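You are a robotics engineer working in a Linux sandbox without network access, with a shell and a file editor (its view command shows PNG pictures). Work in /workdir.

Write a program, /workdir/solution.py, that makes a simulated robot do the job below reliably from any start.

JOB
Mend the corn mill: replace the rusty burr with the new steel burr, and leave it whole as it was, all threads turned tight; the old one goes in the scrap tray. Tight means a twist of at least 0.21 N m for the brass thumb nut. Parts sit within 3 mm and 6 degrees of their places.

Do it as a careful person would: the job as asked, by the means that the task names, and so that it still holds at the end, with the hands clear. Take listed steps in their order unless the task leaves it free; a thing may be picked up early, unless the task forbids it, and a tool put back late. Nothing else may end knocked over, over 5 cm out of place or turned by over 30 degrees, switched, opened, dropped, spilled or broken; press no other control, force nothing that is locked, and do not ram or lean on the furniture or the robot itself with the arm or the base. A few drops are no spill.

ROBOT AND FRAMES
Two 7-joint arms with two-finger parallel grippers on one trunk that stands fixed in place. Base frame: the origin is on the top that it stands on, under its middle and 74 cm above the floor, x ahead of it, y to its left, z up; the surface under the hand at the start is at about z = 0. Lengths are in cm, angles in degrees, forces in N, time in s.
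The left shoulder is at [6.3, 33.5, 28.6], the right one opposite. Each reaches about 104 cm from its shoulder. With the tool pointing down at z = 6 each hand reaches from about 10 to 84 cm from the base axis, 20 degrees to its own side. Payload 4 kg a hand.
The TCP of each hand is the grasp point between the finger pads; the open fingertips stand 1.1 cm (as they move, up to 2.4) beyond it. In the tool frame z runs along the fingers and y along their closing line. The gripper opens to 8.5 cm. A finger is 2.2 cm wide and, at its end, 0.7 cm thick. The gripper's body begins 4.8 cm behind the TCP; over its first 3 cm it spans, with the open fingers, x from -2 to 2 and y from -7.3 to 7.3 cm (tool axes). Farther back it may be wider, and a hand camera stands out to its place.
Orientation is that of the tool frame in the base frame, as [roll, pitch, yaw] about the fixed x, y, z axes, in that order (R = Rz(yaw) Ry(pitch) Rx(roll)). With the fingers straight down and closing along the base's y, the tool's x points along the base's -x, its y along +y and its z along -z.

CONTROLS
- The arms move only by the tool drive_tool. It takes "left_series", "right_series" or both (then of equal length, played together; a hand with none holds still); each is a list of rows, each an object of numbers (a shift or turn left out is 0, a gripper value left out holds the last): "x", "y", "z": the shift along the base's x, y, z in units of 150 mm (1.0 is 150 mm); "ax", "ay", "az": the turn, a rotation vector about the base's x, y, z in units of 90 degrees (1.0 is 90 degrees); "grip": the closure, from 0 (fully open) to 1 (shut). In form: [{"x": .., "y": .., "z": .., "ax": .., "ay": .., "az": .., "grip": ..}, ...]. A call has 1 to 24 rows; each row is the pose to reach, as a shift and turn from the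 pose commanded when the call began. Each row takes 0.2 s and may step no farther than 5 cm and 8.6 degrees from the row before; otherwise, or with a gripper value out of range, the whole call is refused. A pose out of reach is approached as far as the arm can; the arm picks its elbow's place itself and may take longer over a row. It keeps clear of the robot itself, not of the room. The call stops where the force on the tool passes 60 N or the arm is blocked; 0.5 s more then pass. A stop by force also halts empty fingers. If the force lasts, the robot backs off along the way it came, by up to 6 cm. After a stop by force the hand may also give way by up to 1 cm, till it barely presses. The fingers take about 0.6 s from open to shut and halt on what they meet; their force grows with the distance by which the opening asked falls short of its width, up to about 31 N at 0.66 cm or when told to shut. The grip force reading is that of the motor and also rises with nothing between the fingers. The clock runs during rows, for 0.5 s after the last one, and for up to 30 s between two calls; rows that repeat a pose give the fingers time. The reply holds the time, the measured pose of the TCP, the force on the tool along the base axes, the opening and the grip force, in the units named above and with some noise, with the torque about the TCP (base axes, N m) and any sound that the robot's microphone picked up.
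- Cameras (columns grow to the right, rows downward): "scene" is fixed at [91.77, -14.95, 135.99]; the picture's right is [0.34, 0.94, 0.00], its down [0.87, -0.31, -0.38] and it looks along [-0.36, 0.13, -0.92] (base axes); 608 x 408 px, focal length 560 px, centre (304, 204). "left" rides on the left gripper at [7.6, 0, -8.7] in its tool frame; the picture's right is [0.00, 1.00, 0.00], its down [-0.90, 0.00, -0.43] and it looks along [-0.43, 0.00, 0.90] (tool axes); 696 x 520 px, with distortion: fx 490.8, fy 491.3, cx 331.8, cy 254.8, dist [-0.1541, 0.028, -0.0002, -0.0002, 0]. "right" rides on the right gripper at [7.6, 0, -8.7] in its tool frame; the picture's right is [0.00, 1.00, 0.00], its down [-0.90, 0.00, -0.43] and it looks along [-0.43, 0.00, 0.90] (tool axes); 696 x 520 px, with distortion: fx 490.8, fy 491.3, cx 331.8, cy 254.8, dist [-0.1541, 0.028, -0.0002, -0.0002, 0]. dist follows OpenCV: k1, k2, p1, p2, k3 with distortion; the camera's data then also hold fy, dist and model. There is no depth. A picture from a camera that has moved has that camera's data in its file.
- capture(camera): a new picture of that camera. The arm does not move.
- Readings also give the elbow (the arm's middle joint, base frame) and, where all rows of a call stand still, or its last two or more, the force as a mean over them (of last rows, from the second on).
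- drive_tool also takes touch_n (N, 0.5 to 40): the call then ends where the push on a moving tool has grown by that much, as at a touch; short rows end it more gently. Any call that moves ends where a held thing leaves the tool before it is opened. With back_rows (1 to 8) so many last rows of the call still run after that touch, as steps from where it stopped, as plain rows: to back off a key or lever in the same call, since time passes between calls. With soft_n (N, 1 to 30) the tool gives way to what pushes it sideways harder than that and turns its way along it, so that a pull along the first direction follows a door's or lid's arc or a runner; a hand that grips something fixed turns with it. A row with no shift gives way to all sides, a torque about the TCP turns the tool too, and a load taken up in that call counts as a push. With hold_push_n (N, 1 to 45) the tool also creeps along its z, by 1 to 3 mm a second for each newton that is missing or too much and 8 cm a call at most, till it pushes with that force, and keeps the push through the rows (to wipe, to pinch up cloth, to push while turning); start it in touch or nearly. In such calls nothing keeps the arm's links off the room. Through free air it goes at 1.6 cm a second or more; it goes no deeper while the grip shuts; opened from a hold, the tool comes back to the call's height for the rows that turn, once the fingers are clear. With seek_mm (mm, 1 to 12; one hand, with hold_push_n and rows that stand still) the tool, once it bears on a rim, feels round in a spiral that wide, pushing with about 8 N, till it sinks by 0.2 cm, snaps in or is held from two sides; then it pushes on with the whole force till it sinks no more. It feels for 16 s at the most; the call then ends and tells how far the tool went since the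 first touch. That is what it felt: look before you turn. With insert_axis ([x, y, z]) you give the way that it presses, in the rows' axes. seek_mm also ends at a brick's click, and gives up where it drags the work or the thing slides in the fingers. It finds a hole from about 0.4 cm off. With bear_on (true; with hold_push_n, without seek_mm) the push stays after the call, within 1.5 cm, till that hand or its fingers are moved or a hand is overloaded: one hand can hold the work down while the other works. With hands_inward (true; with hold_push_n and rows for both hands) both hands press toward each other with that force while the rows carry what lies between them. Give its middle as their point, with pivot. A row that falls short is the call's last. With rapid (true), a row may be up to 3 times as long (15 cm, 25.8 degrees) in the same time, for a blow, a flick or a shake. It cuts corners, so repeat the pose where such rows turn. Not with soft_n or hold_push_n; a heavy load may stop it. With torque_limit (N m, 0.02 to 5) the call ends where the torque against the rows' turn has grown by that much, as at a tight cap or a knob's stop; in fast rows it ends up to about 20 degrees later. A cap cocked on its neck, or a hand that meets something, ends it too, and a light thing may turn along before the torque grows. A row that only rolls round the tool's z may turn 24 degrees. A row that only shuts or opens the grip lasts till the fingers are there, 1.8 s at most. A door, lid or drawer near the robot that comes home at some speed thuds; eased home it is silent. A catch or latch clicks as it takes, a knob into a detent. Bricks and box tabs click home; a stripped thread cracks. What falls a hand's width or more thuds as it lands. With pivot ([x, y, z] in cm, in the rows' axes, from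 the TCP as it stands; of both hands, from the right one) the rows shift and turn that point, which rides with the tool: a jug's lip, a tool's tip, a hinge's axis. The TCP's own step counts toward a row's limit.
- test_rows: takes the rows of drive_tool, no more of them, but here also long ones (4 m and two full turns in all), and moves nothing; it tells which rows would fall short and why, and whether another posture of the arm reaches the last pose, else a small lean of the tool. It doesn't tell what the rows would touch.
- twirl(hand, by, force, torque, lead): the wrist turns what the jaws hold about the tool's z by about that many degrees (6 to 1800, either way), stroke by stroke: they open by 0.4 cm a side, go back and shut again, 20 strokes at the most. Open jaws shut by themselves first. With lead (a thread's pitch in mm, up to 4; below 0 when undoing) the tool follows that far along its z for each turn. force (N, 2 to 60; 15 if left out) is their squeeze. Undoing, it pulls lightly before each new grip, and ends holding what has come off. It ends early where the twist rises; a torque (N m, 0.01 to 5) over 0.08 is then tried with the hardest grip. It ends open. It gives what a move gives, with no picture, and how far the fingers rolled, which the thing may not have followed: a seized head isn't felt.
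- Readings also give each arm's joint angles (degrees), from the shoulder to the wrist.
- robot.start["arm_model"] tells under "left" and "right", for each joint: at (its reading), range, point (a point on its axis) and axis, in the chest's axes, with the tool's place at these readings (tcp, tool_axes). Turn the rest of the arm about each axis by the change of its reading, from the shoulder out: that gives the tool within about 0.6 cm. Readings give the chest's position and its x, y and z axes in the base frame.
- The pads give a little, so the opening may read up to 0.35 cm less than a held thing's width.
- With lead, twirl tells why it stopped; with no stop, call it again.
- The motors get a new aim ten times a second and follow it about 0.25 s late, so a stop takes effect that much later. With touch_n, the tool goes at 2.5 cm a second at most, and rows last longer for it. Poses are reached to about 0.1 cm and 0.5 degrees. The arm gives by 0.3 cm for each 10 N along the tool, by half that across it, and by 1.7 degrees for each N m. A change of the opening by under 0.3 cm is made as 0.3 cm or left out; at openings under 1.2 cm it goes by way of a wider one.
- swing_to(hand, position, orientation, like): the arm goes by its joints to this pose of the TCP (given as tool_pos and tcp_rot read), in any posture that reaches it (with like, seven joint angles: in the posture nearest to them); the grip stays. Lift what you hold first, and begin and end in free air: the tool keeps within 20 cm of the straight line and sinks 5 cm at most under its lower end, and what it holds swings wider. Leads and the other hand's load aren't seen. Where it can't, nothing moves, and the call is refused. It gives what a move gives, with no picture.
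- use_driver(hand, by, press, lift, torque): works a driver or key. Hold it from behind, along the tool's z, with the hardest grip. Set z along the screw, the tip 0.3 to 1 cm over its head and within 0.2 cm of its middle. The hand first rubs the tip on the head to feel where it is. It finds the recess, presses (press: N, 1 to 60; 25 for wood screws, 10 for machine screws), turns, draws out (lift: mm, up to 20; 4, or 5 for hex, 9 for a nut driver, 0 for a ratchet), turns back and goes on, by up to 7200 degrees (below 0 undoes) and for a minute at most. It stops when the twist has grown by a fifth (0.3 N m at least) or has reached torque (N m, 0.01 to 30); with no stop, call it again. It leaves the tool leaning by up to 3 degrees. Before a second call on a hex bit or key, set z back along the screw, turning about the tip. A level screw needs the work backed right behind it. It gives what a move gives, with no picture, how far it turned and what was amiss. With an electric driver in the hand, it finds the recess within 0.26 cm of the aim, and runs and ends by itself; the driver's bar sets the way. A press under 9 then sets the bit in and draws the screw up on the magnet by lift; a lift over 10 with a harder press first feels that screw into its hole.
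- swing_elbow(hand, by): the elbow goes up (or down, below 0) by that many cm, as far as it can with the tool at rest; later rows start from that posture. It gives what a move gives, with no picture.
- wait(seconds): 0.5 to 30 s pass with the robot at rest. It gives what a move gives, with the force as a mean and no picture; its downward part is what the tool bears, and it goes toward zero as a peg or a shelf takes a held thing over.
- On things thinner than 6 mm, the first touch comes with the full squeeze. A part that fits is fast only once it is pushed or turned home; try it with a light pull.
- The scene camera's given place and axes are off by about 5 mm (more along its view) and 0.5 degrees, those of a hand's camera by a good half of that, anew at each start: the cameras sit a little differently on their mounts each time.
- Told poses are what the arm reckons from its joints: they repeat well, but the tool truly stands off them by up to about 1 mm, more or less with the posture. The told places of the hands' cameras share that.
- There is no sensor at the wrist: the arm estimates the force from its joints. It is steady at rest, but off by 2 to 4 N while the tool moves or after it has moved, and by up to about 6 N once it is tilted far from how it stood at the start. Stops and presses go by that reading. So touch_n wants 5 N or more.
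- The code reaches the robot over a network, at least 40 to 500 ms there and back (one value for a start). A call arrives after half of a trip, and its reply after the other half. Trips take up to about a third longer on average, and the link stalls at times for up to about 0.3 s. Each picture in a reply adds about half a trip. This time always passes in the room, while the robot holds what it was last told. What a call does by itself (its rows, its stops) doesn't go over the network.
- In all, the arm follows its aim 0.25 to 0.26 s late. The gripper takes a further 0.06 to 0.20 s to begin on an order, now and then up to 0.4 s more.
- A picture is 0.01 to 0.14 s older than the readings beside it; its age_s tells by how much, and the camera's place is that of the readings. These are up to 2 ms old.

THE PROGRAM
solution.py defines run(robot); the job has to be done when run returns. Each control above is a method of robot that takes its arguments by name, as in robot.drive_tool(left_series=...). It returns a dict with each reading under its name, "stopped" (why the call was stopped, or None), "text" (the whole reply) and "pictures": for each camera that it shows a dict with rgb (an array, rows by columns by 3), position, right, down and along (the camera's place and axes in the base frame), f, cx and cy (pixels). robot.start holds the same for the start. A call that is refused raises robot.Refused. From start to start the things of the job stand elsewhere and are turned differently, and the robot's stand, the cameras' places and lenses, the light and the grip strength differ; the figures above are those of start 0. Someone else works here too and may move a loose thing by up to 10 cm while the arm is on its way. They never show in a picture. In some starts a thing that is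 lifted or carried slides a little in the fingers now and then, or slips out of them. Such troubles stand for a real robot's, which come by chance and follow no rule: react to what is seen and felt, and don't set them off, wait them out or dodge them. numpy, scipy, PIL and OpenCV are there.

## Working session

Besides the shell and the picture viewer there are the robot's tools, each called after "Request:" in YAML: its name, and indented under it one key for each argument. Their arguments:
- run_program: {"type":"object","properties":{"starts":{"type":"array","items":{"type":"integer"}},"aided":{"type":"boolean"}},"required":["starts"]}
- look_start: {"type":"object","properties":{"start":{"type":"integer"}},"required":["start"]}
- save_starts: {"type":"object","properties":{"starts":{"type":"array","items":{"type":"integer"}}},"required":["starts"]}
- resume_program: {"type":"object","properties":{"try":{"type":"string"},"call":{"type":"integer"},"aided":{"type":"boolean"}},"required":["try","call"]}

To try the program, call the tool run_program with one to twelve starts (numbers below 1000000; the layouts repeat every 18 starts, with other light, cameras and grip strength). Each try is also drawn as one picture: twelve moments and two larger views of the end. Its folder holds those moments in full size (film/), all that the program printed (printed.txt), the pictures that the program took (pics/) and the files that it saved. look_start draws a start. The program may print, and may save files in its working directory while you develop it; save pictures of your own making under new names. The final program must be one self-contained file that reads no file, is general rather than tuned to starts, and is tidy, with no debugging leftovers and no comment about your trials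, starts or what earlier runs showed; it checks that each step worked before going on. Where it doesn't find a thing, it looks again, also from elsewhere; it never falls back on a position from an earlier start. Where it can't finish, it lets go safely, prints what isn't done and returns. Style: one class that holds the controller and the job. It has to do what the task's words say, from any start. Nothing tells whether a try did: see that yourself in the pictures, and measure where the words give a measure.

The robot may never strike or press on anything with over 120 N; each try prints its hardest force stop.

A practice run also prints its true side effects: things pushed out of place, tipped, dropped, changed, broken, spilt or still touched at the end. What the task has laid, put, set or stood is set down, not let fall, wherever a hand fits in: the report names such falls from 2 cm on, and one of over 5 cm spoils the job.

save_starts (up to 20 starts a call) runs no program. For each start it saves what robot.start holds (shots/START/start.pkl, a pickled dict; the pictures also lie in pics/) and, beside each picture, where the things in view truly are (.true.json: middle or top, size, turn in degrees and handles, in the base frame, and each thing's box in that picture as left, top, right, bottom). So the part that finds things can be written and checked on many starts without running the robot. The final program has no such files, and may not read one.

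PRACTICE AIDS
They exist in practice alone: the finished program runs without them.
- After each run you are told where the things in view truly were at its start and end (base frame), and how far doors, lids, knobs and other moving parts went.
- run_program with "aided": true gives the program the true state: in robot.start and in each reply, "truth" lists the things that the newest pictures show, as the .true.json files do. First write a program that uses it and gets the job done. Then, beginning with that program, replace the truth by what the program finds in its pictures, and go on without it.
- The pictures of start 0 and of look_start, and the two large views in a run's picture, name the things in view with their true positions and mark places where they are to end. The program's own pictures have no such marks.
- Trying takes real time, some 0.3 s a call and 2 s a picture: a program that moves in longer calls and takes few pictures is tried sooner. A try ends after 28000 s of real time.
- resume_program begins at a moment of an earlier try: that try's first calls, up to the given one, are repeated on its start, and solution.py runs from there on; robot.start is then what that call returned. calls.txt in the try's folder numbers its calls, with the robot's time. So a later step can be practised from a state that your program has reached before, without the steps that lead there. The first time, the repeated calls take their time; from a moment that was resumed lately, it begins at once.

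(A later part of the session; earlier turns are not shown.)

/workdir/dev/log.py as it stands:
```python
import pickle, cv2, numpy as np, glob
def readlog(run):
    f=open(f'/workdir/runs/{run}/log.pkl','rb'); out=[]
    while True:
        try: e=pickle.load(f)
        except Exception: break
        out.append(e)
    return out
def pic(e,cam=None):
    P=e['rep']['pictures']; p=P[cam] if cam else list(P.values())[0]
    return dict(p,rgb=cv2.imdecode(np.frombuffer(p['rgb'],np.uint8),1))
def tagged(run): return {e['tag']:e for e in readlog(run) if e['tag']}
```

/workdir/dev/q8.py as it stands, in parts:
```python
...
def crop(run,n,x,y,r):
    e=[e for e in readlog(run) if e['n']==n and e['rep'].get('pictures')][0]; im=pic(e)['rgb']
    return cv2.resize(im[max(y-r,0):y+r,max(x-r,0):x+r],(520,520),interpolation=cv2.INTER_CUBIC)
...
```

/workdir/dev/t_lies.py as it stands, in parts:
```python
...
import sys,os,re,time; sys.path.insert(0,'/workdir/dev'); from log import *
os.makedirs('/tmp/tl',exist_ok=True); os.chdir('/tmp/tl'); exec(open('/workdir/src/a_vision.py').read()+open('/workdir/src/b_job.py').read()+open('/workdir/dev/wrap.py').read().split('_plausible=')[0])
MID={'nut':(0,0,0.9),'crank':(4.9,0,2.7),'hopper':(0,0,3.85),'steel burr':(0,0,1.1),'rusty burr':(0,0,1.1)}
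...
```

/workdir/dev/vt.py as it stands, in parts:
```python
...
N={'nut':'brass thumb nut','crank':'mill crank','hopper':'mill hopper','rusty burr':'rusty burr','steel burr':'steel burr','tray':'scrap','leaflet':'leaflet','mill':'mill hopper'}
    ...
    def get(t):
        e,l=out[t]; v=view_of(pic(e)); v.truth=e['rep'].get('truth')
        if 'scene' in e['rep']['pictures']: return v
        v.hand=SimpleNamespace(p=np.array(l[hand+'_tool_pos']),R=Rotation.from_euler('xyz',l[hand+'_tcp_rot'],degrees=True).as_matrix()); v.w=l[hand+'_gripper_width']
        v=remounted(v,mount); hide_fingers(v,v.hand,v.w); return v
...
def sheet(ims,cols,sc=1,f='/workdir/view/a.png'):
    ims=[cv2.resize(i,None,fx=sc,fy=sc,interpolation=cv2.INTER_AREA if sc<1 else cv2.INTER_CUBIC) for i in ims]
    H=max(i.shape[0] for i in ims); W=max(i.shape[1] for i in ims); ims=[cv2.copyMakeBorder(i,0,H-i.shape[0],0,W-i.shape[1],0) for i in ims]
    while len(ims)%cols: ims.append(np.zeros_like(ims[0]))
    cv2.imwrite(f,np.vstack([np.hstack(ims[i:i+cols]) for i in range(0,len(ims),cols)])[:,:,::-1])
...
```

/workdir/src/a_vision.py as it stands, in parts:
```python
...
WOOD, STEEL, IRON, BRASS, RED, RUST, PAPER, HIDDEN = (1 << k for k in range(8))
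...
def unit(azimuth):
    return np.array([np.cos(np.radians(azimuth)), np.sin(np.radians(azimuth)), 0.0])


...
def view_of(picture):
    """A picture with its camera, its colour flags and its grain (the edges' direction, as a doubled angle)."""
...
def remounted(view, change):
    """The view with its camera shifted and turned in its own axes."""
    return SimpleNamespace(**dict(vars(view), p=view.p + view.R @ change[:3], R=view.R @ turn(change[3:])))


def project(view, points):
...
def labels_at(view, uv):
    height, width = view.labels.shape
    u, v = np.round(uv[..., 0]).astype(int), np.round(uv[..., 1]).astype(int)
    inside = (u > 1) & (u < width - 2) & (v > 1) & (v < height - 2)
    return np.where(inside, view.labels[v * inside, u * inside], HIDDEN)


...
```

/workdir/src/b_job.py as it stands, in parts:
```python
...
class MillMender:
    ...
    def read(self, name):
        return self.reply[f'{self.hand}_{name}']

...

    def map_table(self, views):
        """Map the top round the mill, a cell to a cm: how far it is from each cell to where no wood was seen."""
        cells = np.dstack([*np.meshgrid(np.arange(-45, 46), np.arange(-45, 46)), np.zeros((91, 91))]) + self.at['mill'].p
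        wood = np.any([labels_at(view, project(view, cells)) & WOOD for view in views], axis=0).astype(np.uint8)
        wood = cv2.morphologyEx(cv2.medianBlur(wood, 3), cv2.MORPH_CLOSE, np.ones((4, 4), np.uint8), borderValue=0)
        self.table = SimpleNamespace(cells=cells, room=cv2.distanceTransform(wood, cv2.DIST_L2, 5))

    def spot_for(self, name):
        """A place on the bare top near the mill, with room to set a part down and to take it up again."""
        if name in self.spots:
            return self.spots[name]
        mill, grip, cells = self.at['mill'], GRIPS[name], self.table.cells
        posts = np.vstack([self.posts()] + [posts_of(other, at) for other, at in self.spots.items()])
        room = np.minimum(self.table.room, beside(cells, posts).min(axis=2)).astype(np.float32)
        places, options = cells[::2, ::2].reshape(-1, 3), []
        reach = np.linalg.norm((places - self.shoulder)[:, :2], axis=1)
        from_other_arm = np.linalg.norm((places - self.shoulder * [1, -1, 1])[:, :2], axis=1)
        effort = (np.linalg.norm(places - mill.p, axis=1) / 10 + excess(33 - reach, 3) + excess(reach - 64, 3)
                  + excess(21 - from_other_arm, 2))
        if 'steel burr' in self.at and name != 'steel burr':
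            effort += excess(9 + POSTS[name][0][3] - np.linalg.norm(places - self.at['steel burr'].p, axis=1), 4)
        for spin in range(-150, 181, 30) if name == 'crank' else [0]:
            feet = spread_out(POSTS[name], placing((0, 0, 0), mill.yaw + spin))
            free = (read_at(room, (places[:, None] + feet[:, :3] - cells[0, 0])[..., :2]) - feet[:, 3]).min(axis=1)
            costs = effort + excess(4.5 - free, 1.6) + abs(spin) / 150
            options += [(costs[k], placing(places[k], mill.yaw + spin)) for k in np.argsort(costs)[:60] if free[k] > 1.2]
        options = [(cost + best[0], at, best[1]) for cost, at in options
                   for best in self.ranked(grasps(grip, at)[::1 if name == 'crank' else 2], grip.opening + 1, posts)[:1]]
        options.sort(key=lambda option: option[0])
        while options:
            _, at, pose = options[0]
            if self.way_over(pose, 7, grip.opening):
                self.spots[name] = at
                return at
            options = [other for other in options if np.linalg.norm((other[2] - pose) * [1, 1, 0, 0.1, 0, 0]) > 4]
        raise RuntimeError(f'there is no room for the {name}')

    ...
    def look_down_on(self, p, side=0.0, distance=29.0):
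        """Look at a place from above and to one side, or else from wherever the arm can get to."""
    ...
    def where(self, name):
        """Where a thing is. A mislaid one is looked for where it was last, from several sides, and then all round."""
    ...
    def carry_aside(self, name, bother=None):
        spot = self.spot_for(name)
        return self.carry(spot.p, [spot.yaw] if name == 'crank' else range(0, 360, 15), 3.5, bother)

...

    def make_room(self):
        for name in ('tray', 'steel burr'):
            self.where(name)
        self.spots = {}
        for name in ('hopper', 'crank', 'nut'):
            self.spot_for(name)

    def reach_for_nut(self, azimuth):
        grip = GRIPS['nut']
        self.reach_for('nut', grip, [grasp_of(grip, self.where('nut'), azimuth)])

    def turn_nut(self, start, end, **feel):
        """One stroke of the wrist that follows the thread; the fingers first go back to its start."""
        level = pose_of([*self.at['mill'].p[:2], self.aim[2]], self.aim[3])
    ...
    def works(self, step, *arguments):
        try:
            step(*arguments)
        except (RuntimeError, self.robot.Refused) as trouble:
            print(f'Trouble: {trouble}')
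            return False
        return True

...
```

View /workdir/view/a.png

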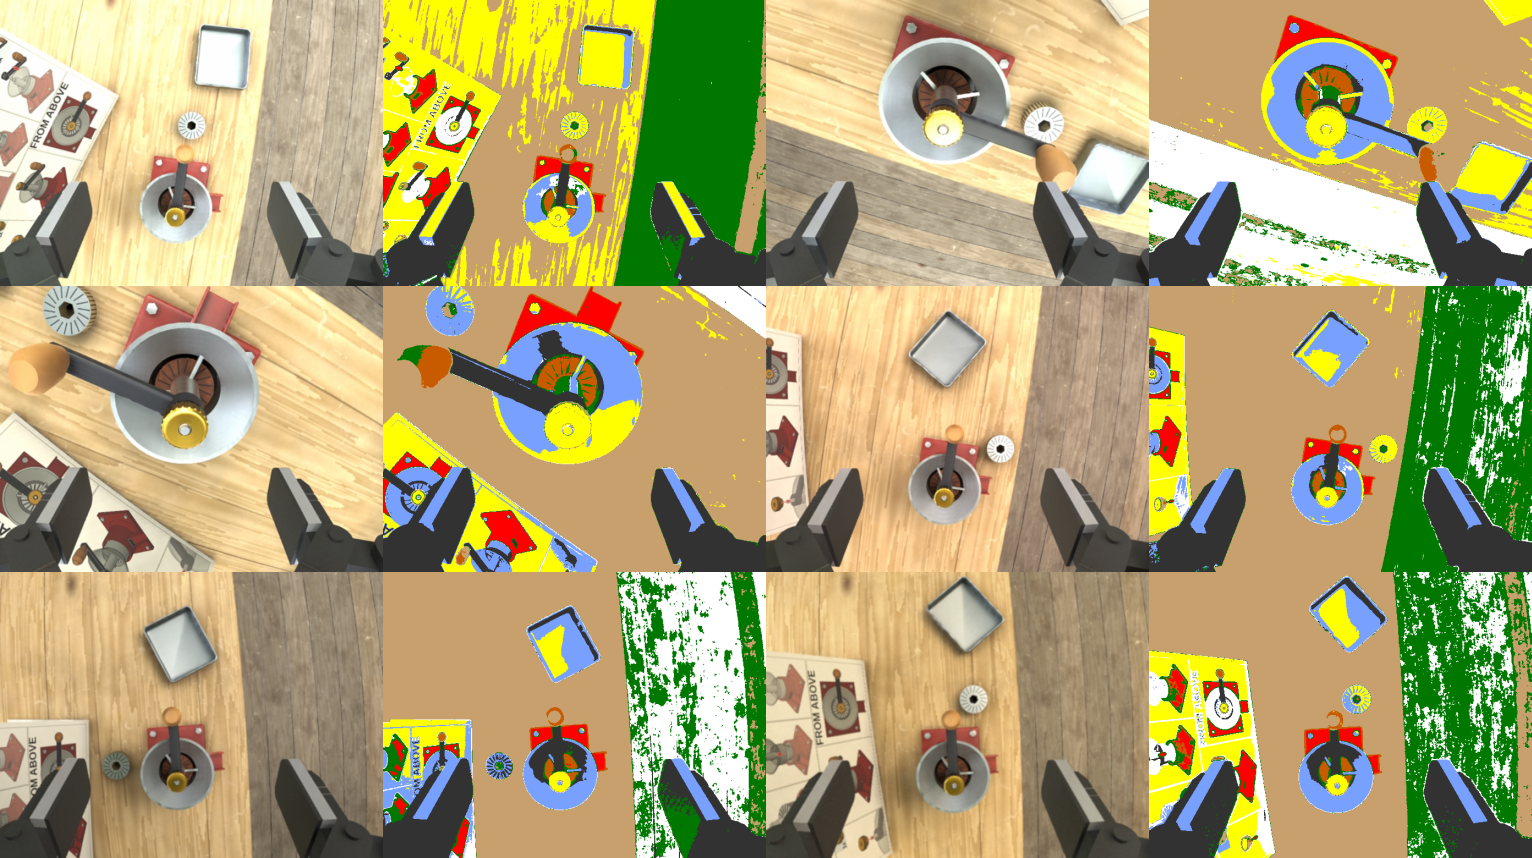

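```bash
cd /workdir; python - <<'E'
s=open('src/b_job.py').read()
old=s[s.index('    def map_table(self, views):'):s.index('    def spot_for(self, name):')]
new='''    def map_table(self, views):
        """Map the top round the mill, a cell to a cm: how far it is from each cell to where no wood was seen."""
        cells = np.dstack([*np.meshgrid(np.arange(-45, 46), np.arange(-45, 46)), np.zeros((91, 91))]) + self.at['mill'].p
        labels = np.array([labels_at(view, project(view, cells)) for view in views])
        wood = np.any((labels & WOOD) | (labels == BRASS), axis=0) | (self.table.room > 0 if self.table else False)
        wood = cv2.medianBlur(wood.astype(np.uint8), 3)
        wood = cv2.morphologyEx(wood, cv2.MORPH_CLOSE, np.ones((4, 4), np.uint8), borderValue=0)
        self.table = SimpleNamespace(cells=cells, room=cv2.distanceTransform(wood, cv2.DIST_L2, 5))

'''
s=s.replace(old,new)
old=s[s.index('    def make_room(self):'):s.index('    def reach_for_nut(')]
new='''    def make_room(self):
        """Choose where the parts are laid aside, with more looks at the top if too little of it is known."""
        mill = self.at['mill']
        for name in ('tray', 'steel burr'):
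            self.where(name)
        for side in (180, 60, 0, 120):
            self.spots = {}
            if all(self.works(self.spot_for, name) for name in ('hopper', 'crank', 'nut')):
                return
            self.map_table([self.look_down_on(mill.p + 20 * unit(mill.yaw + side))])
        raise RuntimeError('the top is too full')

'''
s=s.replace(old,new)
open('src/b_job.py','w').write(s)
E
cat > dev/tr.sh <<'E'
#!/bin/sh
# sh tr.sh run pattern-from count
f=/workdir/runs/$1/trace.txt; n=$(grep -n -m${4:-1} -- "$2" $f | tail -1 | cut -d: -f1)
tail -n +$n $f | head -${3:-60} | sed -e 's/ Mz[-0-9.]*//' -e 's/lay_aside\./LA./; s/reach_for\./RF./; s/set_right\./SR./; s/pinch_as_it_lies\./PL./; s/look_down_on\./LD./; s/carry_aside.carry\./CA./; s/travel\./T./; s/ true tilt / tt/' | cut -c1-${W:-190}
E
sh dev/tr.sh 013_start48 DROP 90
```

```text
   DROP nut row 11 50.84 -30.64 23.56 73.61 -0.05 -0.10
50 t139 LA.CA.T.move._series2:nut  [52.99 -31.61 23.54 | 50 -0.1 -0.4] F-0 -2 2 w3.81 J-33 38 -61 86 35 76 19 e62  ['heard: thud']
51 t140 LA.CA.T.move._series2.jaws:nut  [52.95 -31.61 23.54 | 50 -0.1 -0.4] F-1 -2 2 w0.0 J-33 38 -61 86 35 76 19 e62  
!!! Trouble: dropped nut
52 t141 recover.jaws  [52.95 -31.61 23.53 | 50 -0.1 -0.4] F-1 -2 2 w0.99 J-33 38 -61 86 35 76 19 e62  
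53 t143 recover.move  [52.89 -31.63 30.56 | 50 -0.0 -0.4] F1 -2 3 w0.99 J-33 34 -62 77 31 86 23 e64  
54 t145 LA.SR.awkward.where.LD.T.move:nut  [44.62 -37.00 37.59 | 32 20.1 0.1] F0 1 4 w0.99 J-86 5 -72 96 -11 69 50 e71  
55 PIC LA.SR.awkward.where.look_down_on:nut
      fit nut [63.86 -30.56 1.80] yaw 180.0 tilt 180.0 e0.71 c1.00 ERR -0.04 0.04 0.00 yaw 0.0 tt180
56 t150 LA.SR.awkward.where.glimpse.LD.T.move:nut  [55.13 -36.19 16.56 | 33 35.0 0.2] F-0 -2 2 w0.99 J-58 36 -53 116 6 16 45 e63  
57 PIC LA.SR.awkward.where.glimpse.look_down_on:nut
      fit nut [63.90 -30.57 1.80] yaw 180.0 tilt 180.0 e0.81 c1.00 ERR -0.00 0.03 0.00 yaw 0.0 tt180
58 t155 LA.SR.PL.RF.T.move:nut  [63.49 -30.48 9.62 | -20 15.0 -0.1] F1 -1 2 w5.44 J10 40 6 93 4 34 -28 e61  
59 PIC LA.SR.PL.RF.confirm:nut
      fit nut [63.92 -30.61 0.00] yaw 0.0 tilt 0.0 e0.67 c1.00 ERR 0.02 -0.01 0.00 yaw 0.0 tt180
!!! Trouble: the nut has moved
60 t159 recover.move  [63.48 -30.45 16.74 | -20 15.0 0.0] F0 -2 2 w5.44 J10 34 6 88 4 44 -28 e63  
61 t161 LA.SR.PL.RF.T.move:nut  [63.60 -30.54 9.66 | -20 15.0 -0.1] F1 -0 1 w5.44 J10 40 6 92 4 34 -28 e61  
62 PIC LA.SR.PL.RF.confirm:nut
      fit nut [63.91 -30.62 0.00] yaw 0.0 tilt 0.0 e0.67 c1.00 ERR 0.01 -0.02 0.00 yaw 0.0 tt180
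63 t164 LA.SR.PL.RF.move:nut  [63.52 -30.56 5.15 | -20 15.0 -0.1] F-0 -1 3 w4.45 J10 44 7 94 4 28 -29 e59  
64 PIC LA.SR.PL.RF.confirm:nut
      fit nut [63.91 -30.63 1.80] yaw 180.0 tilt 180.0 e0.44 c1.00 ERR 0.01 -0.03 0.00 yaw 0.0 tt180
!!! Trouble: the nut has moved
65 t168 recover.move  [63.47 -30.53 12.17 | -20 15.0 0.0] F2 -1 2 w4.45 J10 38 6 91 4 38 -28 e62  
66 t170 LA.SR.PL.RF.T.move:nut  [63.53 -30.58 9.67 | -20 15.0 0.0] F2 -0 4 w5.44 J10 40 7 93 4 34 -28 e61  
67 PIC LA.SR.PL.RF.confirm:nut
      fit nut [63.90 -30.62 0.00] yaw 0.0 tilt 0.0 e0.67 c1.00 ERR 0.00 -0.02 0.00 yaw 0.0 tt180
!!! Trouble: the nut has moved
68 t173 recover.move  [63.49 -30.53 16.71 | -20 15.0 0.0] F2 -1 1 w5.44 J10 34 7 88 4 44 -27 e63  
69 t175 LA.SR.PL.RF.T.move:nut  [63.53 -30.47 9.64 | -20 15.0 0.0] F1 -0 3 w5.44 J10 40 7 93 4 34 -28 e61  
70 PIC LA.SR.PL.RF.confirm:nut
      fit nut [63.90 -30.61 0.00] yaw 0.0 tilt 0.0 e0.72 c1.00 ERR 0.00 -0.01 0.00 yaw 0.0 tt180
71 t179 LA.SR.PL.RF.move:nut  [63.49 -30.58 5.19 | -20 15.0 0.0] F1 -3 3 w4.45 J10 44 7 94 3 28 -28 e59  
72 PIC LA.SR.PL.RF.confirm:nut
      fit nut [63.90 -30.61 1.80] yaw 180.0 tilt 180.0 e0.45 c1.00 ERR 0.00 -0.01 0.00 yaw 0.0 tt180
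!!! Trouble: the nut has moved
73 t182 recover.move  [63.47 -30.50 12.20 | -20 15.0 0.0] F2 -1 2 w4.45 J10 38 7 91 3 38 -28 e62  
74 t184 LA.SR.PL.RF.T.move:nut  [63.57 -30.48 9.71 | -20 15.0 0.0] F0 -2 1 w5.44 J10 40 7 92 3 34 -28 e61  
75 PIC LA.SR.PL.RF.confirm:nut
      fit nut [64.11 -30.68 -0.00] yaw 0.1 tilt 6.7 e0.75 c1.00 ERR 0.11 -0.04 -0.01 yaw 0.0 tt180
!!! Trouble: the nut has moved
76 t188 recover.move  [63.46 -30.54 16.75 | -20 15.0 0.0] F1 -0 4 w5.44 J10 34 7 88 3 44 -27 e63  
77 t189 LA.SR.PL.RF.T.move:nut  [63.64 -30.55 9.69 | -20 15.0 0.0] F1 0 3 w5.44 J10 40 7 92 3 34 -28 e61  
78 PIC LA.SR.PL.RF.confirm:nut
      fit nut [64.12 -30.67 -0.00] yaw 0.1 tilt 6.7 e0.77 c1.00 ERR 0.12 -0.04 -0.01 yaw 0.0 tt180
79 t193 LA.SR.PL.RF.move:nut  [63.60 -30.53 5.16 | -20 15.0 0.0] F0 -1 3 w4.45 J10 44 7 94 3 28 -28 e58  
80 PIC LA.SR.PL.RF.confirm:nut
      fit nut [63.93 -30.61 1.80] yaw 180.0 tilt 180.0 e0.41 c1.00 ERR 0.03 -0.01 0.00 yaw 0.0 tt180
!!! Trouble: the nut has moved
81 t197 recover.move  [63.64 -30.55 12.23 | -20 15.0 0.0] F1 -1 2 w4.45 J10 38 7 91 3 38 -27 e62  
82 t199 LA.SR.PL.RF.T.move:nut  [63.59 -30.49 9.66 | -20 15.0 0.0] F2 -1 4 w5.44 J10 40 7 92 3 34 -27 e61  
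83 PIC LA.SR.PL.RF.confirm:nut
      fit nut [63.92 -30.64 0.00] yaw 0.0 tilt 0.0 e0.74 c1.00 ERR 0.02 -0.04 0.00 yaw 0.0 tt180
!!! Trouble: the nut has moved
84 t203 recover.move  [63.54 -30.55 16.64 | -20 15.0 -0.1] F1 1 3 w5.44 J9 34 6 88 4 44 -28 e63  
!!! RESULT nut False  68s [([63.9, -30.6, 0.9], 180)]
85 t205 give_up.recover.move  [63.57 -30.48 23.59 | -20 15.0 -0.1] F1 -1 5 w5.44 J9 30 6 82 4 55 -27 e65  
86 t210 LA.take.RF.T.move:crank  [43.15 -27.02 29.43 | 88 -0.0 0.3] F-1 -1 3 w4.22 J-9 12 -22 96 5 73 74 e70  
87 t213 LA.take.RF.T.move:crank  [45.77 -27.07 23.49 | -180 -0.0 -0.1] F1 0 2 w4.22 J-20 21 -38 99 14 64 158 e68  
88 PIC LA.take.RF.confirm:crank
      fit crank [42.97 -27.01 14.00] yaw 0.5 tilt 0.0 e0.69 c0.80 ERR 0.01 0.08 -0.09 yaw -0.5 tt1
89 t215 LA.take.RF.move:crank  [45.73 -26.98 18.97 | -179 -0.1 0.0] F-1 -0 2 w3.23 J-18 25 -37 104 17 57 155 e67  
90 PIC LA.take.RF.confirm:crank
      fit crank [42.97 -27.01 14.00] yaw 0.4 tilt 0.0 e0.75 c0.83 ERR 0.01 0.08 -0.09 yaw -0.6 tt1
91 t217 LA.take.RF.move:crank  [45.72 -27.00 18.43 | -179 -0.1 -0.1] F3 -1 1 w3.23 J-18 25 -37 105 18 56 155 e67  
92 t219 LA.take.RF.move:crank  [45.75 -27.01 16.42 | -179 -0.0 0.0] F0 -0 3 w3.23 J-17 27 -36 106 19 53 153 e66  
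93 t220 LA.take.pinch.jaws:crank  [45.75 -27.00 16.44 | -179 -0.0 -0.1] F2 0 3 w1.6 J-17 27 -36 106 19 53 153 e66  
94 PIC LA.take.gauge:crank
      fit crank [42.96 -27.03 14.00] yaw 0.5 tilt 0.0 e0.68 c0.94 ERR 0.01 0.06 0.01 yaw -0.5 tt1
95 t222 LA.take.lift.move:crank  [45.74 -27.02 21.40 | -179 -0.0 -0.1] F1 -2 0 w1.6 J-19 23 -38 102 16 61 156 e68  
   DROP crank row 4 49.23 -15.29 21.14 157.72 -0.00 -0.05
96 t225 LA.CA.T.move._series2:crank  [50.34 -11.41 13.50 | 150 0.2 0.0] F0 0 3 w2.4 J9 38 -27 91 20 56 108 e62  ['heard: thud']
97 t227 LA.CA.T.move._series2.jaws:crank  [50.35 -11.44 13.53 | 150 0.2 0.0] F0 0 3 w0.0 J9 38 -27 91 20 56 108 e62  
!!! Trouble: dropped crank
98 t228 recover.jaws  [50.34 -11.44 13.53 | 150 0.2 0.0] F0 1 3 w0.99 J9 38 -27 91 20 56 108 e62  
99 t229 recover.move  [50.41 -11.45 20.57 | 150 0.1 -0.1] F1 -2 3 w0.99 J8 33 -30 85 17 66 110 e64  
100 t233 LA.SR.awkward.where.LD.T.move:crank  [39.46 -24.36 29.31 | 59 35.0 -0.2] F0 0 0 w0.99 J-34 -2 -18 123 -42 57 98 e71  
101 PIC LA.SR.awkward.where.look_down_on:crank
      fit crank [36.16 -12.10 1.30] yaw -47.3 tilt 82.0 e0.68 c0.96 ERR -0.25 0.31 -0.02 yaw -0.3 tt78
102 t239 LA.SR.awkward.where.glimpse.LD.T.move:crank  [35.58 -13.54 19.24 | 66 4.8 -0.2] F0 -1 3 w0.99 J15 13 -19 116 2 47 31 e70  
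103 PIC LA.SR.awkward.where.glimpse.look_down_on:crank
      fit crank [36.44 -12.43 1.30] yaw -46.1 tilt 82.0 e0.44 c0.96 ERR 0.06 0.09 -0.02 yaw 0.9 tt78
104 t244 LA.SR.PL.RF.T.move:crank  [46.15 -17.05 10.20 | 44 -15.4 0.0] F1 -1 1 w5.63 J21 41 -7 91 10 64 12 e61  
105 PIC LA.SR.PL.RF.confirm:crank
      fit crank [36.43 -12.38 1.35] yaw -46.9 tilt 78.1 e0.58 c0.73 ERR 0.02 0.03 -0.10 yaw 0.1 tt78
106 t249 LA.SR.PL.RF.move:crank  [46.07 -17.07 5.39 | 43 -15.1 -0.1] F-1 -1 4 w4.64 J21 45 -6 93 11 57 10 e58  
107 PIC LA.SR.PL.RF.confirm:crank
      fit crank [36.35 -12.23 1.35] yaw -51.4 tilt 78.1 e0.38 c0.63 ERR -0.21 -0.24 -0.10 yaw -4.4 tt78
108 t253 LA.SR.PL.RF.move:crank  [45.64 -17.66 4.88 | 38 -15.1 -0.1] F1 1 2 w4.64 J20 45 -6 94 9 56 8 e58  
```

```bash
cd /workdir/dev; cat > crop.py <<'E'
"""python crop.py cols name half_cm run:n,n ... : crops round the true place of a thing"""
from vt import *
ims=[]; name=sys.argv[2]; h=float(sys.argv[3])
for a in sys.argv[4:]:
    run,ns=a.split(':'); L=readlog(run); T=None
    for e in L:
        t=[x for x in e['rep'].get('truth') or [] if x['name']==N[name]]
        if t: T=np.array(t[0]['centre'])
        if str(e['n']) in ns.split(',') and e['rep'].get('pictures'):
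            v=view_of(pic(e)); v=remounted(v,e['mount']) if 'scene' not in e['rep']['pictures'] else v; uv=project(v,T); r=h*v.focal[0]/np.linalg.norm(T-v.p); k=300/(2*r)
            im=cv2.warpAffine(pic(e)['rgb'],np.array([[k,0,150-k*uv[0]],[0,k,150-k*uv[1]]]),(300,300),flags=cv2.INTER_CUBIC)
            cv2.putText(im,f"{run[4:]} {e['n']}",(3,14),0,0.45,(0,0,255),1); ims.append(im)
sheet(ims,int(sys.argv[1]),1)
E
python crop.py 5 nut 2.6 013_start48:55,57,59,64,75 013_start50:55,57,59,61,63,65,67,69,71,73 && echo ok; grep -n "fit nut" ../runs/013_start5*/trace.txt | grep -v "tilt 0$\|tilt 0.0$" | sed 's/.*start//' | cut -c1-150 | head -50
```

```text
ok
54/trace.txt:70:      fit nut [29.55 -14.02 1.50] yaw -155.5 tilt 90.0 e0.29 c1.00 NO ERR 0.13 0.31 0.60 yaw 0.0 true tilt 180
54/trace.txt:73:      fit nut [28.68 -14.67 1.80] yaw 180.0 tilt 180.0 e0.71 c1.00 ERR 0.08 0.03 0.00 yaw 0.0 true tilt 180
54/trace.txt:76:      fit nut [28.68 -14.68 1.80] yaw 180.0 tilt 180.0 e0.73 c1.00 ERR 0.08 0.02 0.00 yaw 0.0 true tilt 180
54/trace.txt:79:      fit nut [28.70 -14.68 1.80] yaw 180.0 tilt 180.0 e0.62 c1.00 ERR 0.10 0.02 0.00 yaw 0.0 true tilt 180
54/trace.txt:96:      fit nut [32.25 6.25 1.50] yaw -164.1 tilt 90.0 e0.49 c1.00 ERR -0.02 0.10 -0.10 yaw 0.0 true tilt 90
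54/trace.txt:99:      fit nut [32.29 6.33 1.50] yaw -164.4 tilt 90.0 e0.45 c1.00 ERR 0.02 0.18 -0.10 yaw 0.0 true tilt 90
54/trace.txt:102:      fit nut [32.31 6.25 1.50] yaw -164.7 tilt 90.0 e0.45 c1.00 ERR 0.04 0.11 -0.10 yaw 0.0 true tilt 90
54/trace.txt:105:      fit nut [32.27 6.27 1.50] yaw -164.3 tilt 90.0 e0.45 c1.00 ERR 0.01 0.13 -0.10 yaw 0.0 true tilt 90
```

```bash
cd /workdir/dev; python crop.py 5 nut 2.6 013_start48:55,57,59,64,75 013_start54:57,59,61,63,71,73,75,77 013_start55:55,57,59,61,63,65,67,69 && echo ok
```

```text
ok
```

View /workdir/view/a.png

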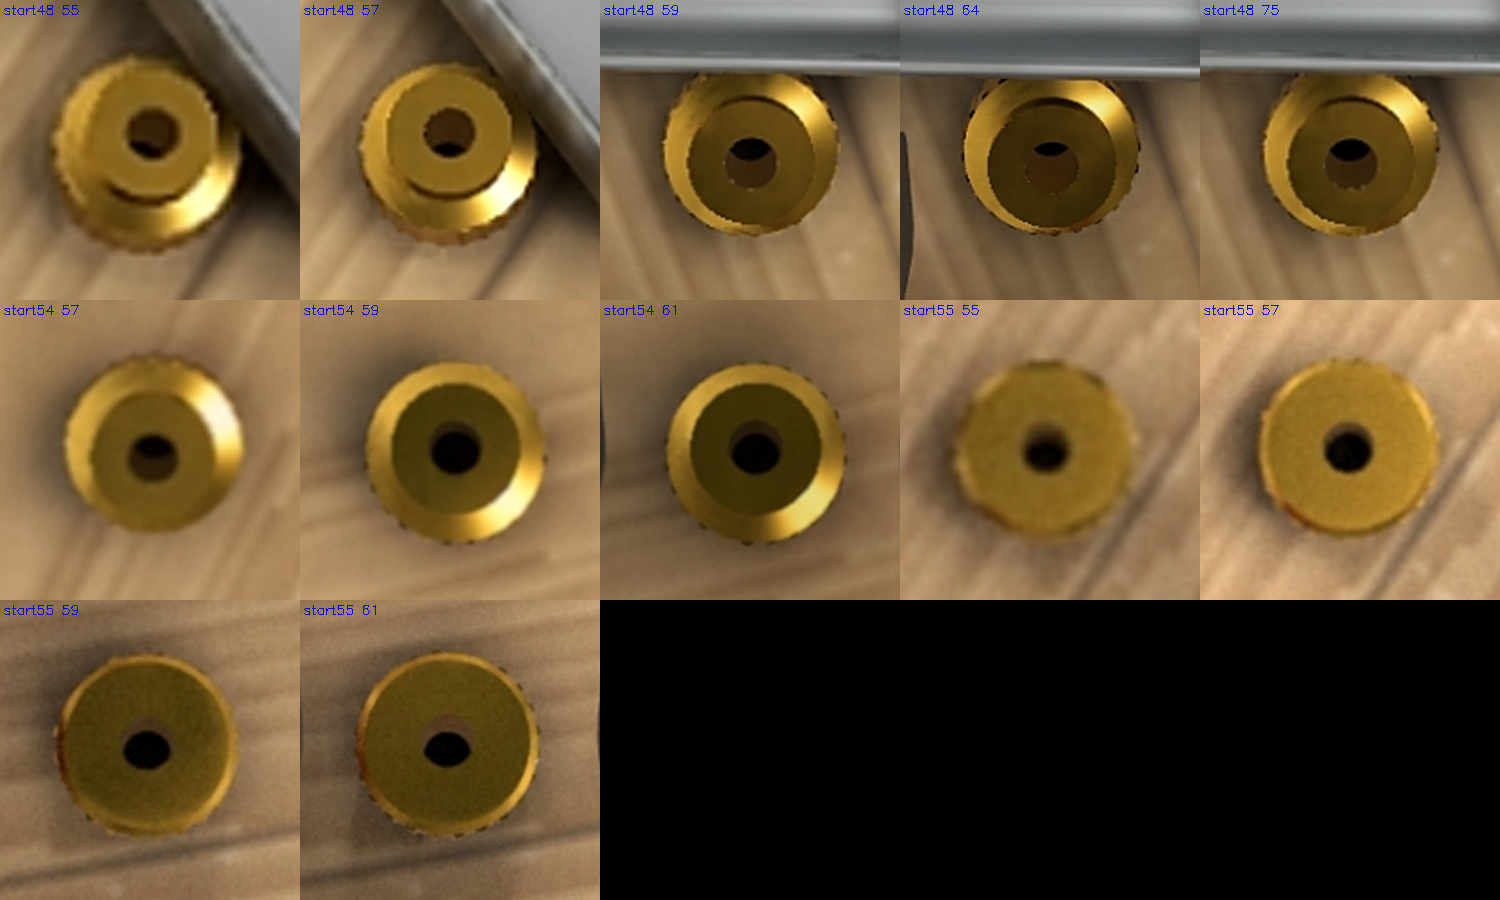

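```bash
cd /workdir; sh dev/tr.sh 013_start48 "^108 " 22; echo ......; sh dev/tr.sh 013_start58 "DROP crank" 45
```

```text
108 t253 LA.SR.PL.RF.move:crank  [45.64 -17.66 4.88 | 38 -15.1 -0.1] F1 1 2 w4.64 J20 45 -6 94 9 56 8 e58  
109 t254 LA.SR.PL.RF.move:crank  [45.59 -17.72 2.87 | 38 -15.2 -0.1] F0 -1 3 w4.64 J20 47 -5 95 9 54 7 e57  
110 t256 LA.SR.PL.pinch.jaws:crank  [45.59 -17.71 2.90 | 38 -15.1 -0.1] F1 -1 3 w2.82 J20 47 -5 95 9 54 7 e57  
111 t258 LA.SR.PL.lift.move:crank  [45.60 -17.69 5.86 | 38 -15.1 -0.1] F1 -1 -1 w2.82 J20 44 -6 94 9 57 8 e59  
112 t261 LA.SR.CA.T.regroup.move:crank  [45.01 -19.98 40.93 | 38 -15.1 -0.1] F0 -1 3 w2.82 J18 25 -7 58 7 112 16 e67  
113 t265 LA.SR.CA.T.regroup.swing_over:crank swing_to [50.99 -26.90 46.01 | 8 24.8 0.0] F-0 -1 1 w2.82 J6 2 -1 82 -0 72 1 e71  
!!! Trouble: the arm finds no way there
114 t266 recover.lift.move  [50.97 -27.00 49.05 | 8 24.7 0.0] F0 -2 -2 w2.82 J6 2 -1 76 -0 77 1 e71  
115 t267 LA.SR.CA.T.regroup.swing_over:crank swing_to [51.00 -26.97 46.08 | 8 24.8 0.0] F-0 -0 0 w2.82 J6 2 -1 82 -0 72 1 e71  
!!! Trouble: the arm finds no way there
116 t269 recover.lift.move  [50.99 -26.99 49.03 | 8 24.7 0.0] F0 -2 2 w2.82 J6 2 -1 76 -0 77 1 e71  
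117 t270 LA.SR.CA.T.regroup.swing_over:crank swing_to [51.00 -26.96 45.97 | 8 24.8 0.0] F0 -0 -0 w2.82 J6 2 -1 82 -0 72 1 e71  
!!! Trouble: the arm finds no way there
118 t271 recover.lift.move  [50.99 -27.01 49.05 | 8 24.7 0.0] F0 -1 -1 w2.82 J6 2 -1 76 -0 77 1 e71  
119 t272 LA.SR.CA.T.regroup.swing_over:crank swing_to [50.96 -27.01 45.98 | 8 24.8 0.0] F0 -1 2 w2.82 J6 2 -1 82 -0 72 1 e71  
!!! Trouble: the arm finds no way there
120 t274 recover.lift.move  [50.98 -27.01 49.01 | 8 24.7 0.0] F-0 -0 -0 w2.82 J6 2 -1 76 -0 77 1 e71  
121 t275 LA.SR.CA.T.regroup.swing_over:crank swing_to [50.95 -27.03 45.99 | 8 24.8 0.0] F1 -2 2 w2.82 J6 2 -1 82 -0 72 1 e71  
!!! Trouble: the arm finds no way there
122 t276 recover.lift.move  [51.01 -26.95 48.99 | 8 24.7 0.0] F1 -1 1 w2.82 J6 2 -1 76 -0 77 1 e71  
123 t278 LA.SR.CA.T.regroup.swing_over:crank swing_to [50.90 -26.97 46.01 | 8 24.8 0.0] F-1 -2 -0 w2.82 J6 2 -1 82 -0 72 1 e71  
!!! Trouble: the arm finds no way there
......
   DROP crank row 6 58.80 -9.85 21.28 160.12 -1.15 -0.05
84 t180 LA.CA.T.move._series2:crank  [60.25 -1.28 17.46 | 150 -3.5 -0.2] F-2 -0 -2 w2.45 J15 55 -45 55 39 80 98 e53  ['heard: thud']
85 t181 LA.CA.T.move._series2.jaws:crank  [60.27 -1.31 17.47 | 150 -3.5 -0.2] F-2 -0 -2 w0.0 J15 55 -45 55 39 80 98 e53  
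!!! Trouble: dropped crank
86 t182 recover.jaws  [60.27 -1.30 17.46 | 150 -3.5 -0.2] F-2 -0 -2 w0.99 J15 55 -45 55 39 80 98 e53  
87 t183 recover.move  [60.29 -1.35 24.51 | 150 -3.5 -0.3] F-3 0 -2 w0.99 J17 52 -45 46 37 90 102 e55  
88 t186 LA.SR.awkward.where.LD.T.move:crank  [53.50 -8.82 34.70 | 62 19.9 -0.1] F-3 -2 -1 w0.99 J-6 24 -38 78 4 66 33 e67  
89 PIC LA.SR.awkward.where.look_down_on:crank
      fit crank [52.22 -5.50 1.30] yaw 7.2 tilt 82.0 e0.57 c0.88 ERR 0.15 0.17 0.28 yaw -0.8 tt90
90 t191 LA.SR.awkward.where.glimpse.LD.T.move:crank  [47.27 -14.57 16.10 | 61 35.1 0.3] F-4 -1 -3 w0.99 J-34 32 -53 124 -8 12 59 e64  
91 PIC LA.SR.awkward.where.glimpse.look_down_on:crank
      fit crank [52.07 -5.57 1.30] yaw 7.8 tilt 82.0 e0.51 c0.88 ERR -0.04 0.15 0.28 yaw -0.2 tt90
92 t196 LA.SR.PL.RF.T.move:crank  [61.62 -0.80 10.26 | 97 -0.0 0.2] F-1 0 -1 w5.61 J21 58 -23 54 20 72 57 e51  
93 PIC LA.SR.PL.RF.confirm:crank
      fit crank [52.02 -5.82 1.15] yaw 8.3 tilt 89.2 e0.57 c0.78 ERR -0.12 -0.04 -0.13 yaw 0.3 tt90
94 t199 LA.SR.PL.RF.move:crank  [61.43 -0.95 5.34 | 98 0.1 0.0] F-2 2 -1 w4.59 J21 61 -22 58 21 65 56 e49  
95 PIC LA.SR.PL.RF.confirm:crank
      fit crank [51.89 -5.95 1.15] yaw 7.2 tilt 89.2 e0.47 c0.84 ERR -0.19 -0.25 -0.13 yaw -0.8 tt90
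96 t202 LA.SR.PL.RF.move:crank  [61.42 -1.24 4.78 | 97 0.1 0.0] F-3 1 -1 w4.59 J21 61 -22 58 21 64 56 e49  
97 t204 LA.SR.PL.RF.move:crank  [61.34 -1.25 2.79 | 97 0.1 0.0] F-2 1 -1 w4.59 J21 62 -22 59 22 62 55 e48  
98 t205 LA.SR.PL.pinch.jaws:crank  [61.35 -1.25 2.83 | 97 0.1 -0.1] F-3 1 -1 w2.79 J21 62 -22 59 22 62 55 e48  
99 t206 LA.SR.PL.lift.move:crank  [61.42 -1.28 5.97 | 97 0.2 -0.1] F-2 1 -3 w2.58 J21 60 -22 58 21 65 56 e50  
100 t207 LA.SR.CA.T.move:crank  [61.43 -1.24 6.12 | 97 0.1 -0.1] F-2 1 -2 w0.0 J21 60 -22 58 21 66 56 e50 stopped in row 1 (right hand): the held thing left the tool; the commanded pose is n
!!! Trouble: the crank has slipped out of the fingers
101 t208 recover.jaws  [61.43 -1.25 6.11 | 97 0.1 -0.1] F-2 1 -2 w0.99 J21 60 -22 58 21 66 56 e50  
102 t209 recover.move  [61.39 -1.24 13.20 | 97 0.2 -0.1] F-2 1 -2 w0.99 J21 56 -23 54 19 74 57 e53  
103 t211 LA.SR.awkward.where.LD.T.move:crank  [47.13 -13.91 28.61 | 62 20.1 0.0] F-2 -0 -2 w0.99 J-9 14 -30 100 -8 53 47 e70  
104 PIC LA.SR.awkward.where.look_down_on:crank
      fit crank [52.30 -4.78 1.30] yaw 7.8 tilt 82.0 e0.67 c0.92 ERR 0.39 0.04 -0.02 yaw -0.2 tt78
105 t215 LA.SR.awkward.where.glimpse.LD.T.move:crank  [51.62 -6.18 19.38 | 62 5.3 0.1] F-3 -1 -2 w0.99 J15 34 -22 84 11 60 23 e64  
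106 PIC LA.SR.awkward.where.glimpse.look_down_on:crank
      fit crank [51.94 -4.80 1.30] yaw 8.0 tilt 78.2 e0.58 c0.92 ERR 0.05 0.01 -0.16 yaw 0.0 tt78
107 t219 LA.SR.PL.RF.T.move:crank  [61.45 -0.09 9.85 | 98 0.1 0.2] F-3 1 -2 w5.64 J21 59 -25 53 22 72 56 e51  
108 PIC LA.SR.PL.RF.confirm:crank
      fit crank [51.87 -4.85 1.30] yaw 8.1 tilt 78.2 e0.58 c0.83 ERR -0.03 -0.04 -0.16 yaw 0.1 tt78
109 t224 LA.SR.PL.RF.move:crank  [61.35 -0.10 5.35 | 98 0.2 0.0] F-2 1 -1 w4.56 J21 62 -24 56 23 66 55 e49  
110 PIC LA.SR.PL.RF.confirm:crank
      fit crank [51.85 -4.85 1.30] yaw 8.1 tilt 78.2 e0.45 c0.82 ERR -0.05 -0.04 -0.16 yaw 0.1 tt78
111 t227 LA.SR.PL.RF.move:crank  [61.29 -0.14 4.81 | 98 0.1 0.0] F-2 1 -2 w4.56 J21 62 -24 57 23 66 55 e49  
112 t228 LA.SR.PL.RF.move:crank  [61.32 -0.12 2.84 | 98 0.1 0.0] F-2 -0 -2 w4.56 J21 64 -24 57 24 63 55 e48  
113 t230 LA.SR.PL.pinch.jaws:crank  [61.28 -0.03 2.88 | 98 0.2 0.0] F-3 -1 -1 w2.79 J21 64 -24 57 24 64 55 e48  
114 t231 LA.SR.PL.lift.move:crank  [61.33 -0.06 5.87 | 98 0.2 -0.1] F-1 -1 -4 w2.79 J21 61 -24 56 23 66 55 e49  
115 t233 LA.SR.CA.T.regroup.move:crank  [59.29 -6.66 40.09 | 98 0.2 -0.1] F-4 -1 -1 w2.79 J24 49 -13 14 11 118 70 e56  
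!!! Trouble: the arm fell short
116 t234 recover.lift.move  [59.17 -6.72 40.73 | 98 0.4 -0.7] F-3 -1 -2 w2.79 J26 48 -0 14 -0 117 72 e57  
```

```bash
cd /workdir; sh dev/tr.sh 013_start58 "^116 " 8; echo ......; sh dev/tr.sh 013_start53 "DROP crank" 24; echo .....;  sh dev/tr.sh 013_start52 "DROP crank" 22
```

```text
116 t234 recover.lift.move  [59.17 -6.72 40.73 | 98 0.4 -0.7] F-3 -1 -2 w2.79 J26 48 -0 14 -0 117 72 e57  
!!! Trouble: the arm fell short
117 t239 LA.SR.CA.T.regroup.swing_over:crank swing_to [60.99 -27.00 45.96 | 7 24.9 -0.1] F-4 0 -4 w2.79 J12 15 10 66 -4 74 3 e69  
!!! Trouble: the arm finds no way there
118 t240 recover.lift.move  [61.04 -27.00 48.96 | 7 24.8 -0.1] F-3 0 -4 w2.79 J12 16 10 59 -4 80 3 e69  
119 t241 LA.SR.CA.T.regroup.swing_over:crank swing_to [60.99 -27.04 46.01 | 7 24.9 -0.1] F-5 -2 -3 w2.79 J12 15 9 66 -4 74 4 e69  
!!! Trouble: the arm finds no way there
120 t242 recover.lift.move  [61.04 -27.02 49.02 | 7 24.8 -0.1] F-4 -3 -3 w2.79 J12 16 10 59 -4 80 3 e69  
......
   DROP crank row 6 52.57 -15.80 21.60 16.91 -1.97 0.32
70 t158 LA.CA.T.move._series2:crank  [52.14 -14.15 21.55 | -7 -2.1 0.4] F0 0 0 w2.45 J-5 39 -47 80 27 74 -50 e62  ['heard: thud']
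71 t159 LA.CA.T.move._series2.jaws:crank  [52.14 -14.15 21.56 | -6 -2.1 0.4] F0 1 0 w0.0 J-5 39 -47 80 27 74 -50 e62  
!!! Trouble: dropped crank
72 t160 recover.jaws  [52.14 -14.15 21.55 | -6 -2.1 0.4] F0 1 0 w1.01 J-5 39 -47 80 27 74 -50 e62  
73 t161 recover.move  [52.18 -14.22 28.63 | -6 -2.0 0.5] F-1 -2 0 w1.01 J-5 36 -49 72 25 84 -48 e63  
74 t162 LA.SR.awkward.where.LD.T.move:crank  [44.99 -13.01 36.78 | -8 20.2 0.1] F-1 -2 1 w1.01 J-6 11 -51 91 26 71 -59 e70  
75 PIC LA.SR.awkward.where.look_down_on:crank
      fit crank [63.80 -7.15 0.00] yaw 159.0 tilt 0.0 e0.69 c1.00 ERR -0.15 0.09 0.00 yaw 1.0 tt0
76 t167 LA.SR.awkward.where.glimpse.LD.T.move:crank  [57.74 -6.59 16.94 | -5 19.6 -0.2] F-1 -3 0 w1.01 J10 40 -40 89 50 54 -74 e61  
77 PIC LA.SR.awkward.where.glimpse.look_down_on:crank
      fit crank [63.86 -7.16 0.00] yaw 158.1 tilt 0.0 e0.74 c1.00 ERR -0.08 0.08 0.00 yaw 0.1 tt0
78 t171 LA.SR.PL.RF.T.regroup.move:crank  [56.52 -11.78 41.11 | -5 20.0 0.1] F-0 -2 0 w1.01 J1 27 -50 65 35 84 -50 e66  
79 t174 LA.SR.PL.RF.T.regroup.swing_over:crank swing_to [60.98 -26.97 45.97 | 7 25.1 0.2] F-0 -2 -1 w1.01 J12 15 8 66 -4 74 3 e69  
!!! Trouble: the arm finds no way there
80 t175 LA.SR.PL.RF.T.regroup.swing_over:crank swing_to [60.98 -26.97 45.99 | 7 25.1 0.1] F-0 -3 -1 w1.01 J12 15 8 66 -4 74 3 e69  
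!!! Trouble: the arm finds no way there
81 t176 LA.SR.PL.RF.T.regroup.swing_over:crank swing_to [60.98 -26.97 45.98 | 7 25.1 0.1] F-0 -2 -1 w1.01 J12 15 8 66 -4 74 3 e69  
!!! Trouble: the arm finds no way there
82 t177 LA.SR.PL.RF.T.regroup.swing_over:crank swing_to [60.98 -26.97 45.98 | 7 25.1 0.1] F-1 -2 -1 w1.01 J12 15 8 66 -4 74 3 e69  
!!! Trouble: the arm finds no way there
83 t178 LA.SR.PL.RF.T.regroup.swing_over:crank swing_to [60.98 -26.97 45.98 | 7 25.1 0.1] F-1 -2 -1 w1.01 J12 15 8 66 -4 74 3 e69  
!!! Trouble: the arm finds no way there
84 t179 LA.SR.PL.RF.T.regroup.swing_over:crank swing_to [60.98 -26.97 45.98 | 7 25.1 0.1] F-1 -2 -1 w1.01 J12 15 8 66 -4 74 3 e69  
.....
   DROP crank row 13 5.22 -13.14 21.67 -186.74 -3.20 -0.18
83 t177 LA.CA.T.move._series2:crank  [4.33 -13.87 21.73 | 166 -3.8 -0.3] F-2 -0 -1 w2.45 J104 26 15 90 -3 64 104 e66  
84 t178 LA.CA.T.move._series2.jaws:crank  [4.32 -13.87 21.71 | 166 -3.8 -0.3] F-2 -0 -1 w0.0 J104 26 15 90 -3 64 104 e66  
!!! Trouble: dropped crank
85 t179 recover.jaws  [4.32 -13.87 21.71 | 166 -3.8 -0.3] F-2 -0 -1 w1.01 J104 26 15 91 -3 64 104 e66  
86 t180 recover.move  [4.31 -13.82 28.76 | 166 -3.8 -0.2] F-3 -0 -1 w1.01 J105 23 16 82 -2 75 105 e67  
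87 t183 LA.SR.awkward.where.LD.T.move:crank  [11.29 0.30 33.26 | -126 35.6 -0.2] F-2 -1 -1 w1.01 J84 -9 30 120 -34 61 88 e70  
88 PIC LA.SR.awkward.where.look_down_on:crank
      fit crank [-12.09 -19.40 0.00] yaw 61.6 tilt 0.0 e0.30 c0.79 NO ERR -2.66 0.81 1.30 yaw 0.6 tt90
89 t189 LA.SR.awkward.where.glimpse.LD.T.move:crank  [-10.95 -18.40 17.88 | -139 5.3 -0.1] F-1 1 0 w1.01 J105 35 -2 83 -2 58 33 e63  
90 PIC LA.SR.awkward.where.glimpse.look_down_on:crank
      fit crank [-11.65 -19.04 1.30] yaw 61.3 tilt 82.0 e0.50 c1.00 ERR 0.14 -0.12 0.28 yaw 0.3 tt90
91 t194 LA.SR.PL.RF.T.move:crank  [-2.89 -12.46 9.87 | 152 45.5 -0.3] F-2 -0 0 w5.63 J62 60 -34 78 -10 74 126 e50  
92 PIC LA.SR.PL.RF.confirm:crank
      fit crank [-6.70 -11.20 1.30] yaw -119.0 tilt 82.0 e0.42 c0.83 ERR -4.32 1.71 0.28 yaw 180.0 tt90
!!! Trouble: the crank has moved
93 t198 recover.move  [-2.89 -12.42 16.87 | 152 45.2 -0.3] F-2 -1 -1 w5.63 J61 54 -36 76 -11 80 122 e54  
94 t200 LA.SR.PL.RF.T.regroup.move:crank  [2.08 -11.02 41.04 | 152 45.1 -0.2] F-2 -0 -2 w5.63 J59 42 -40 51 -17 114 109 e60  
95 t206 LA.SR.PL.RF.T.regroup.swing_over:crank swing_to [17.08 1.04 45.94 | -72 25.0 -0.3] F-3 -0 0 w5.63 J67 -14 -2 96 -2 74 3 e69  
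!!! Trouble: the arm finds no way there
96 t207 LA.SR.PL.RF.T.regroup.swing_over:crank swing_to [17.07 1.03 45.94 | -72 25.0 -0.3] F-3 -0 0 w5.63 J67 -14 -2 96 -2 74 3 e69  
!!! Trouble: the arm finds no way there
```

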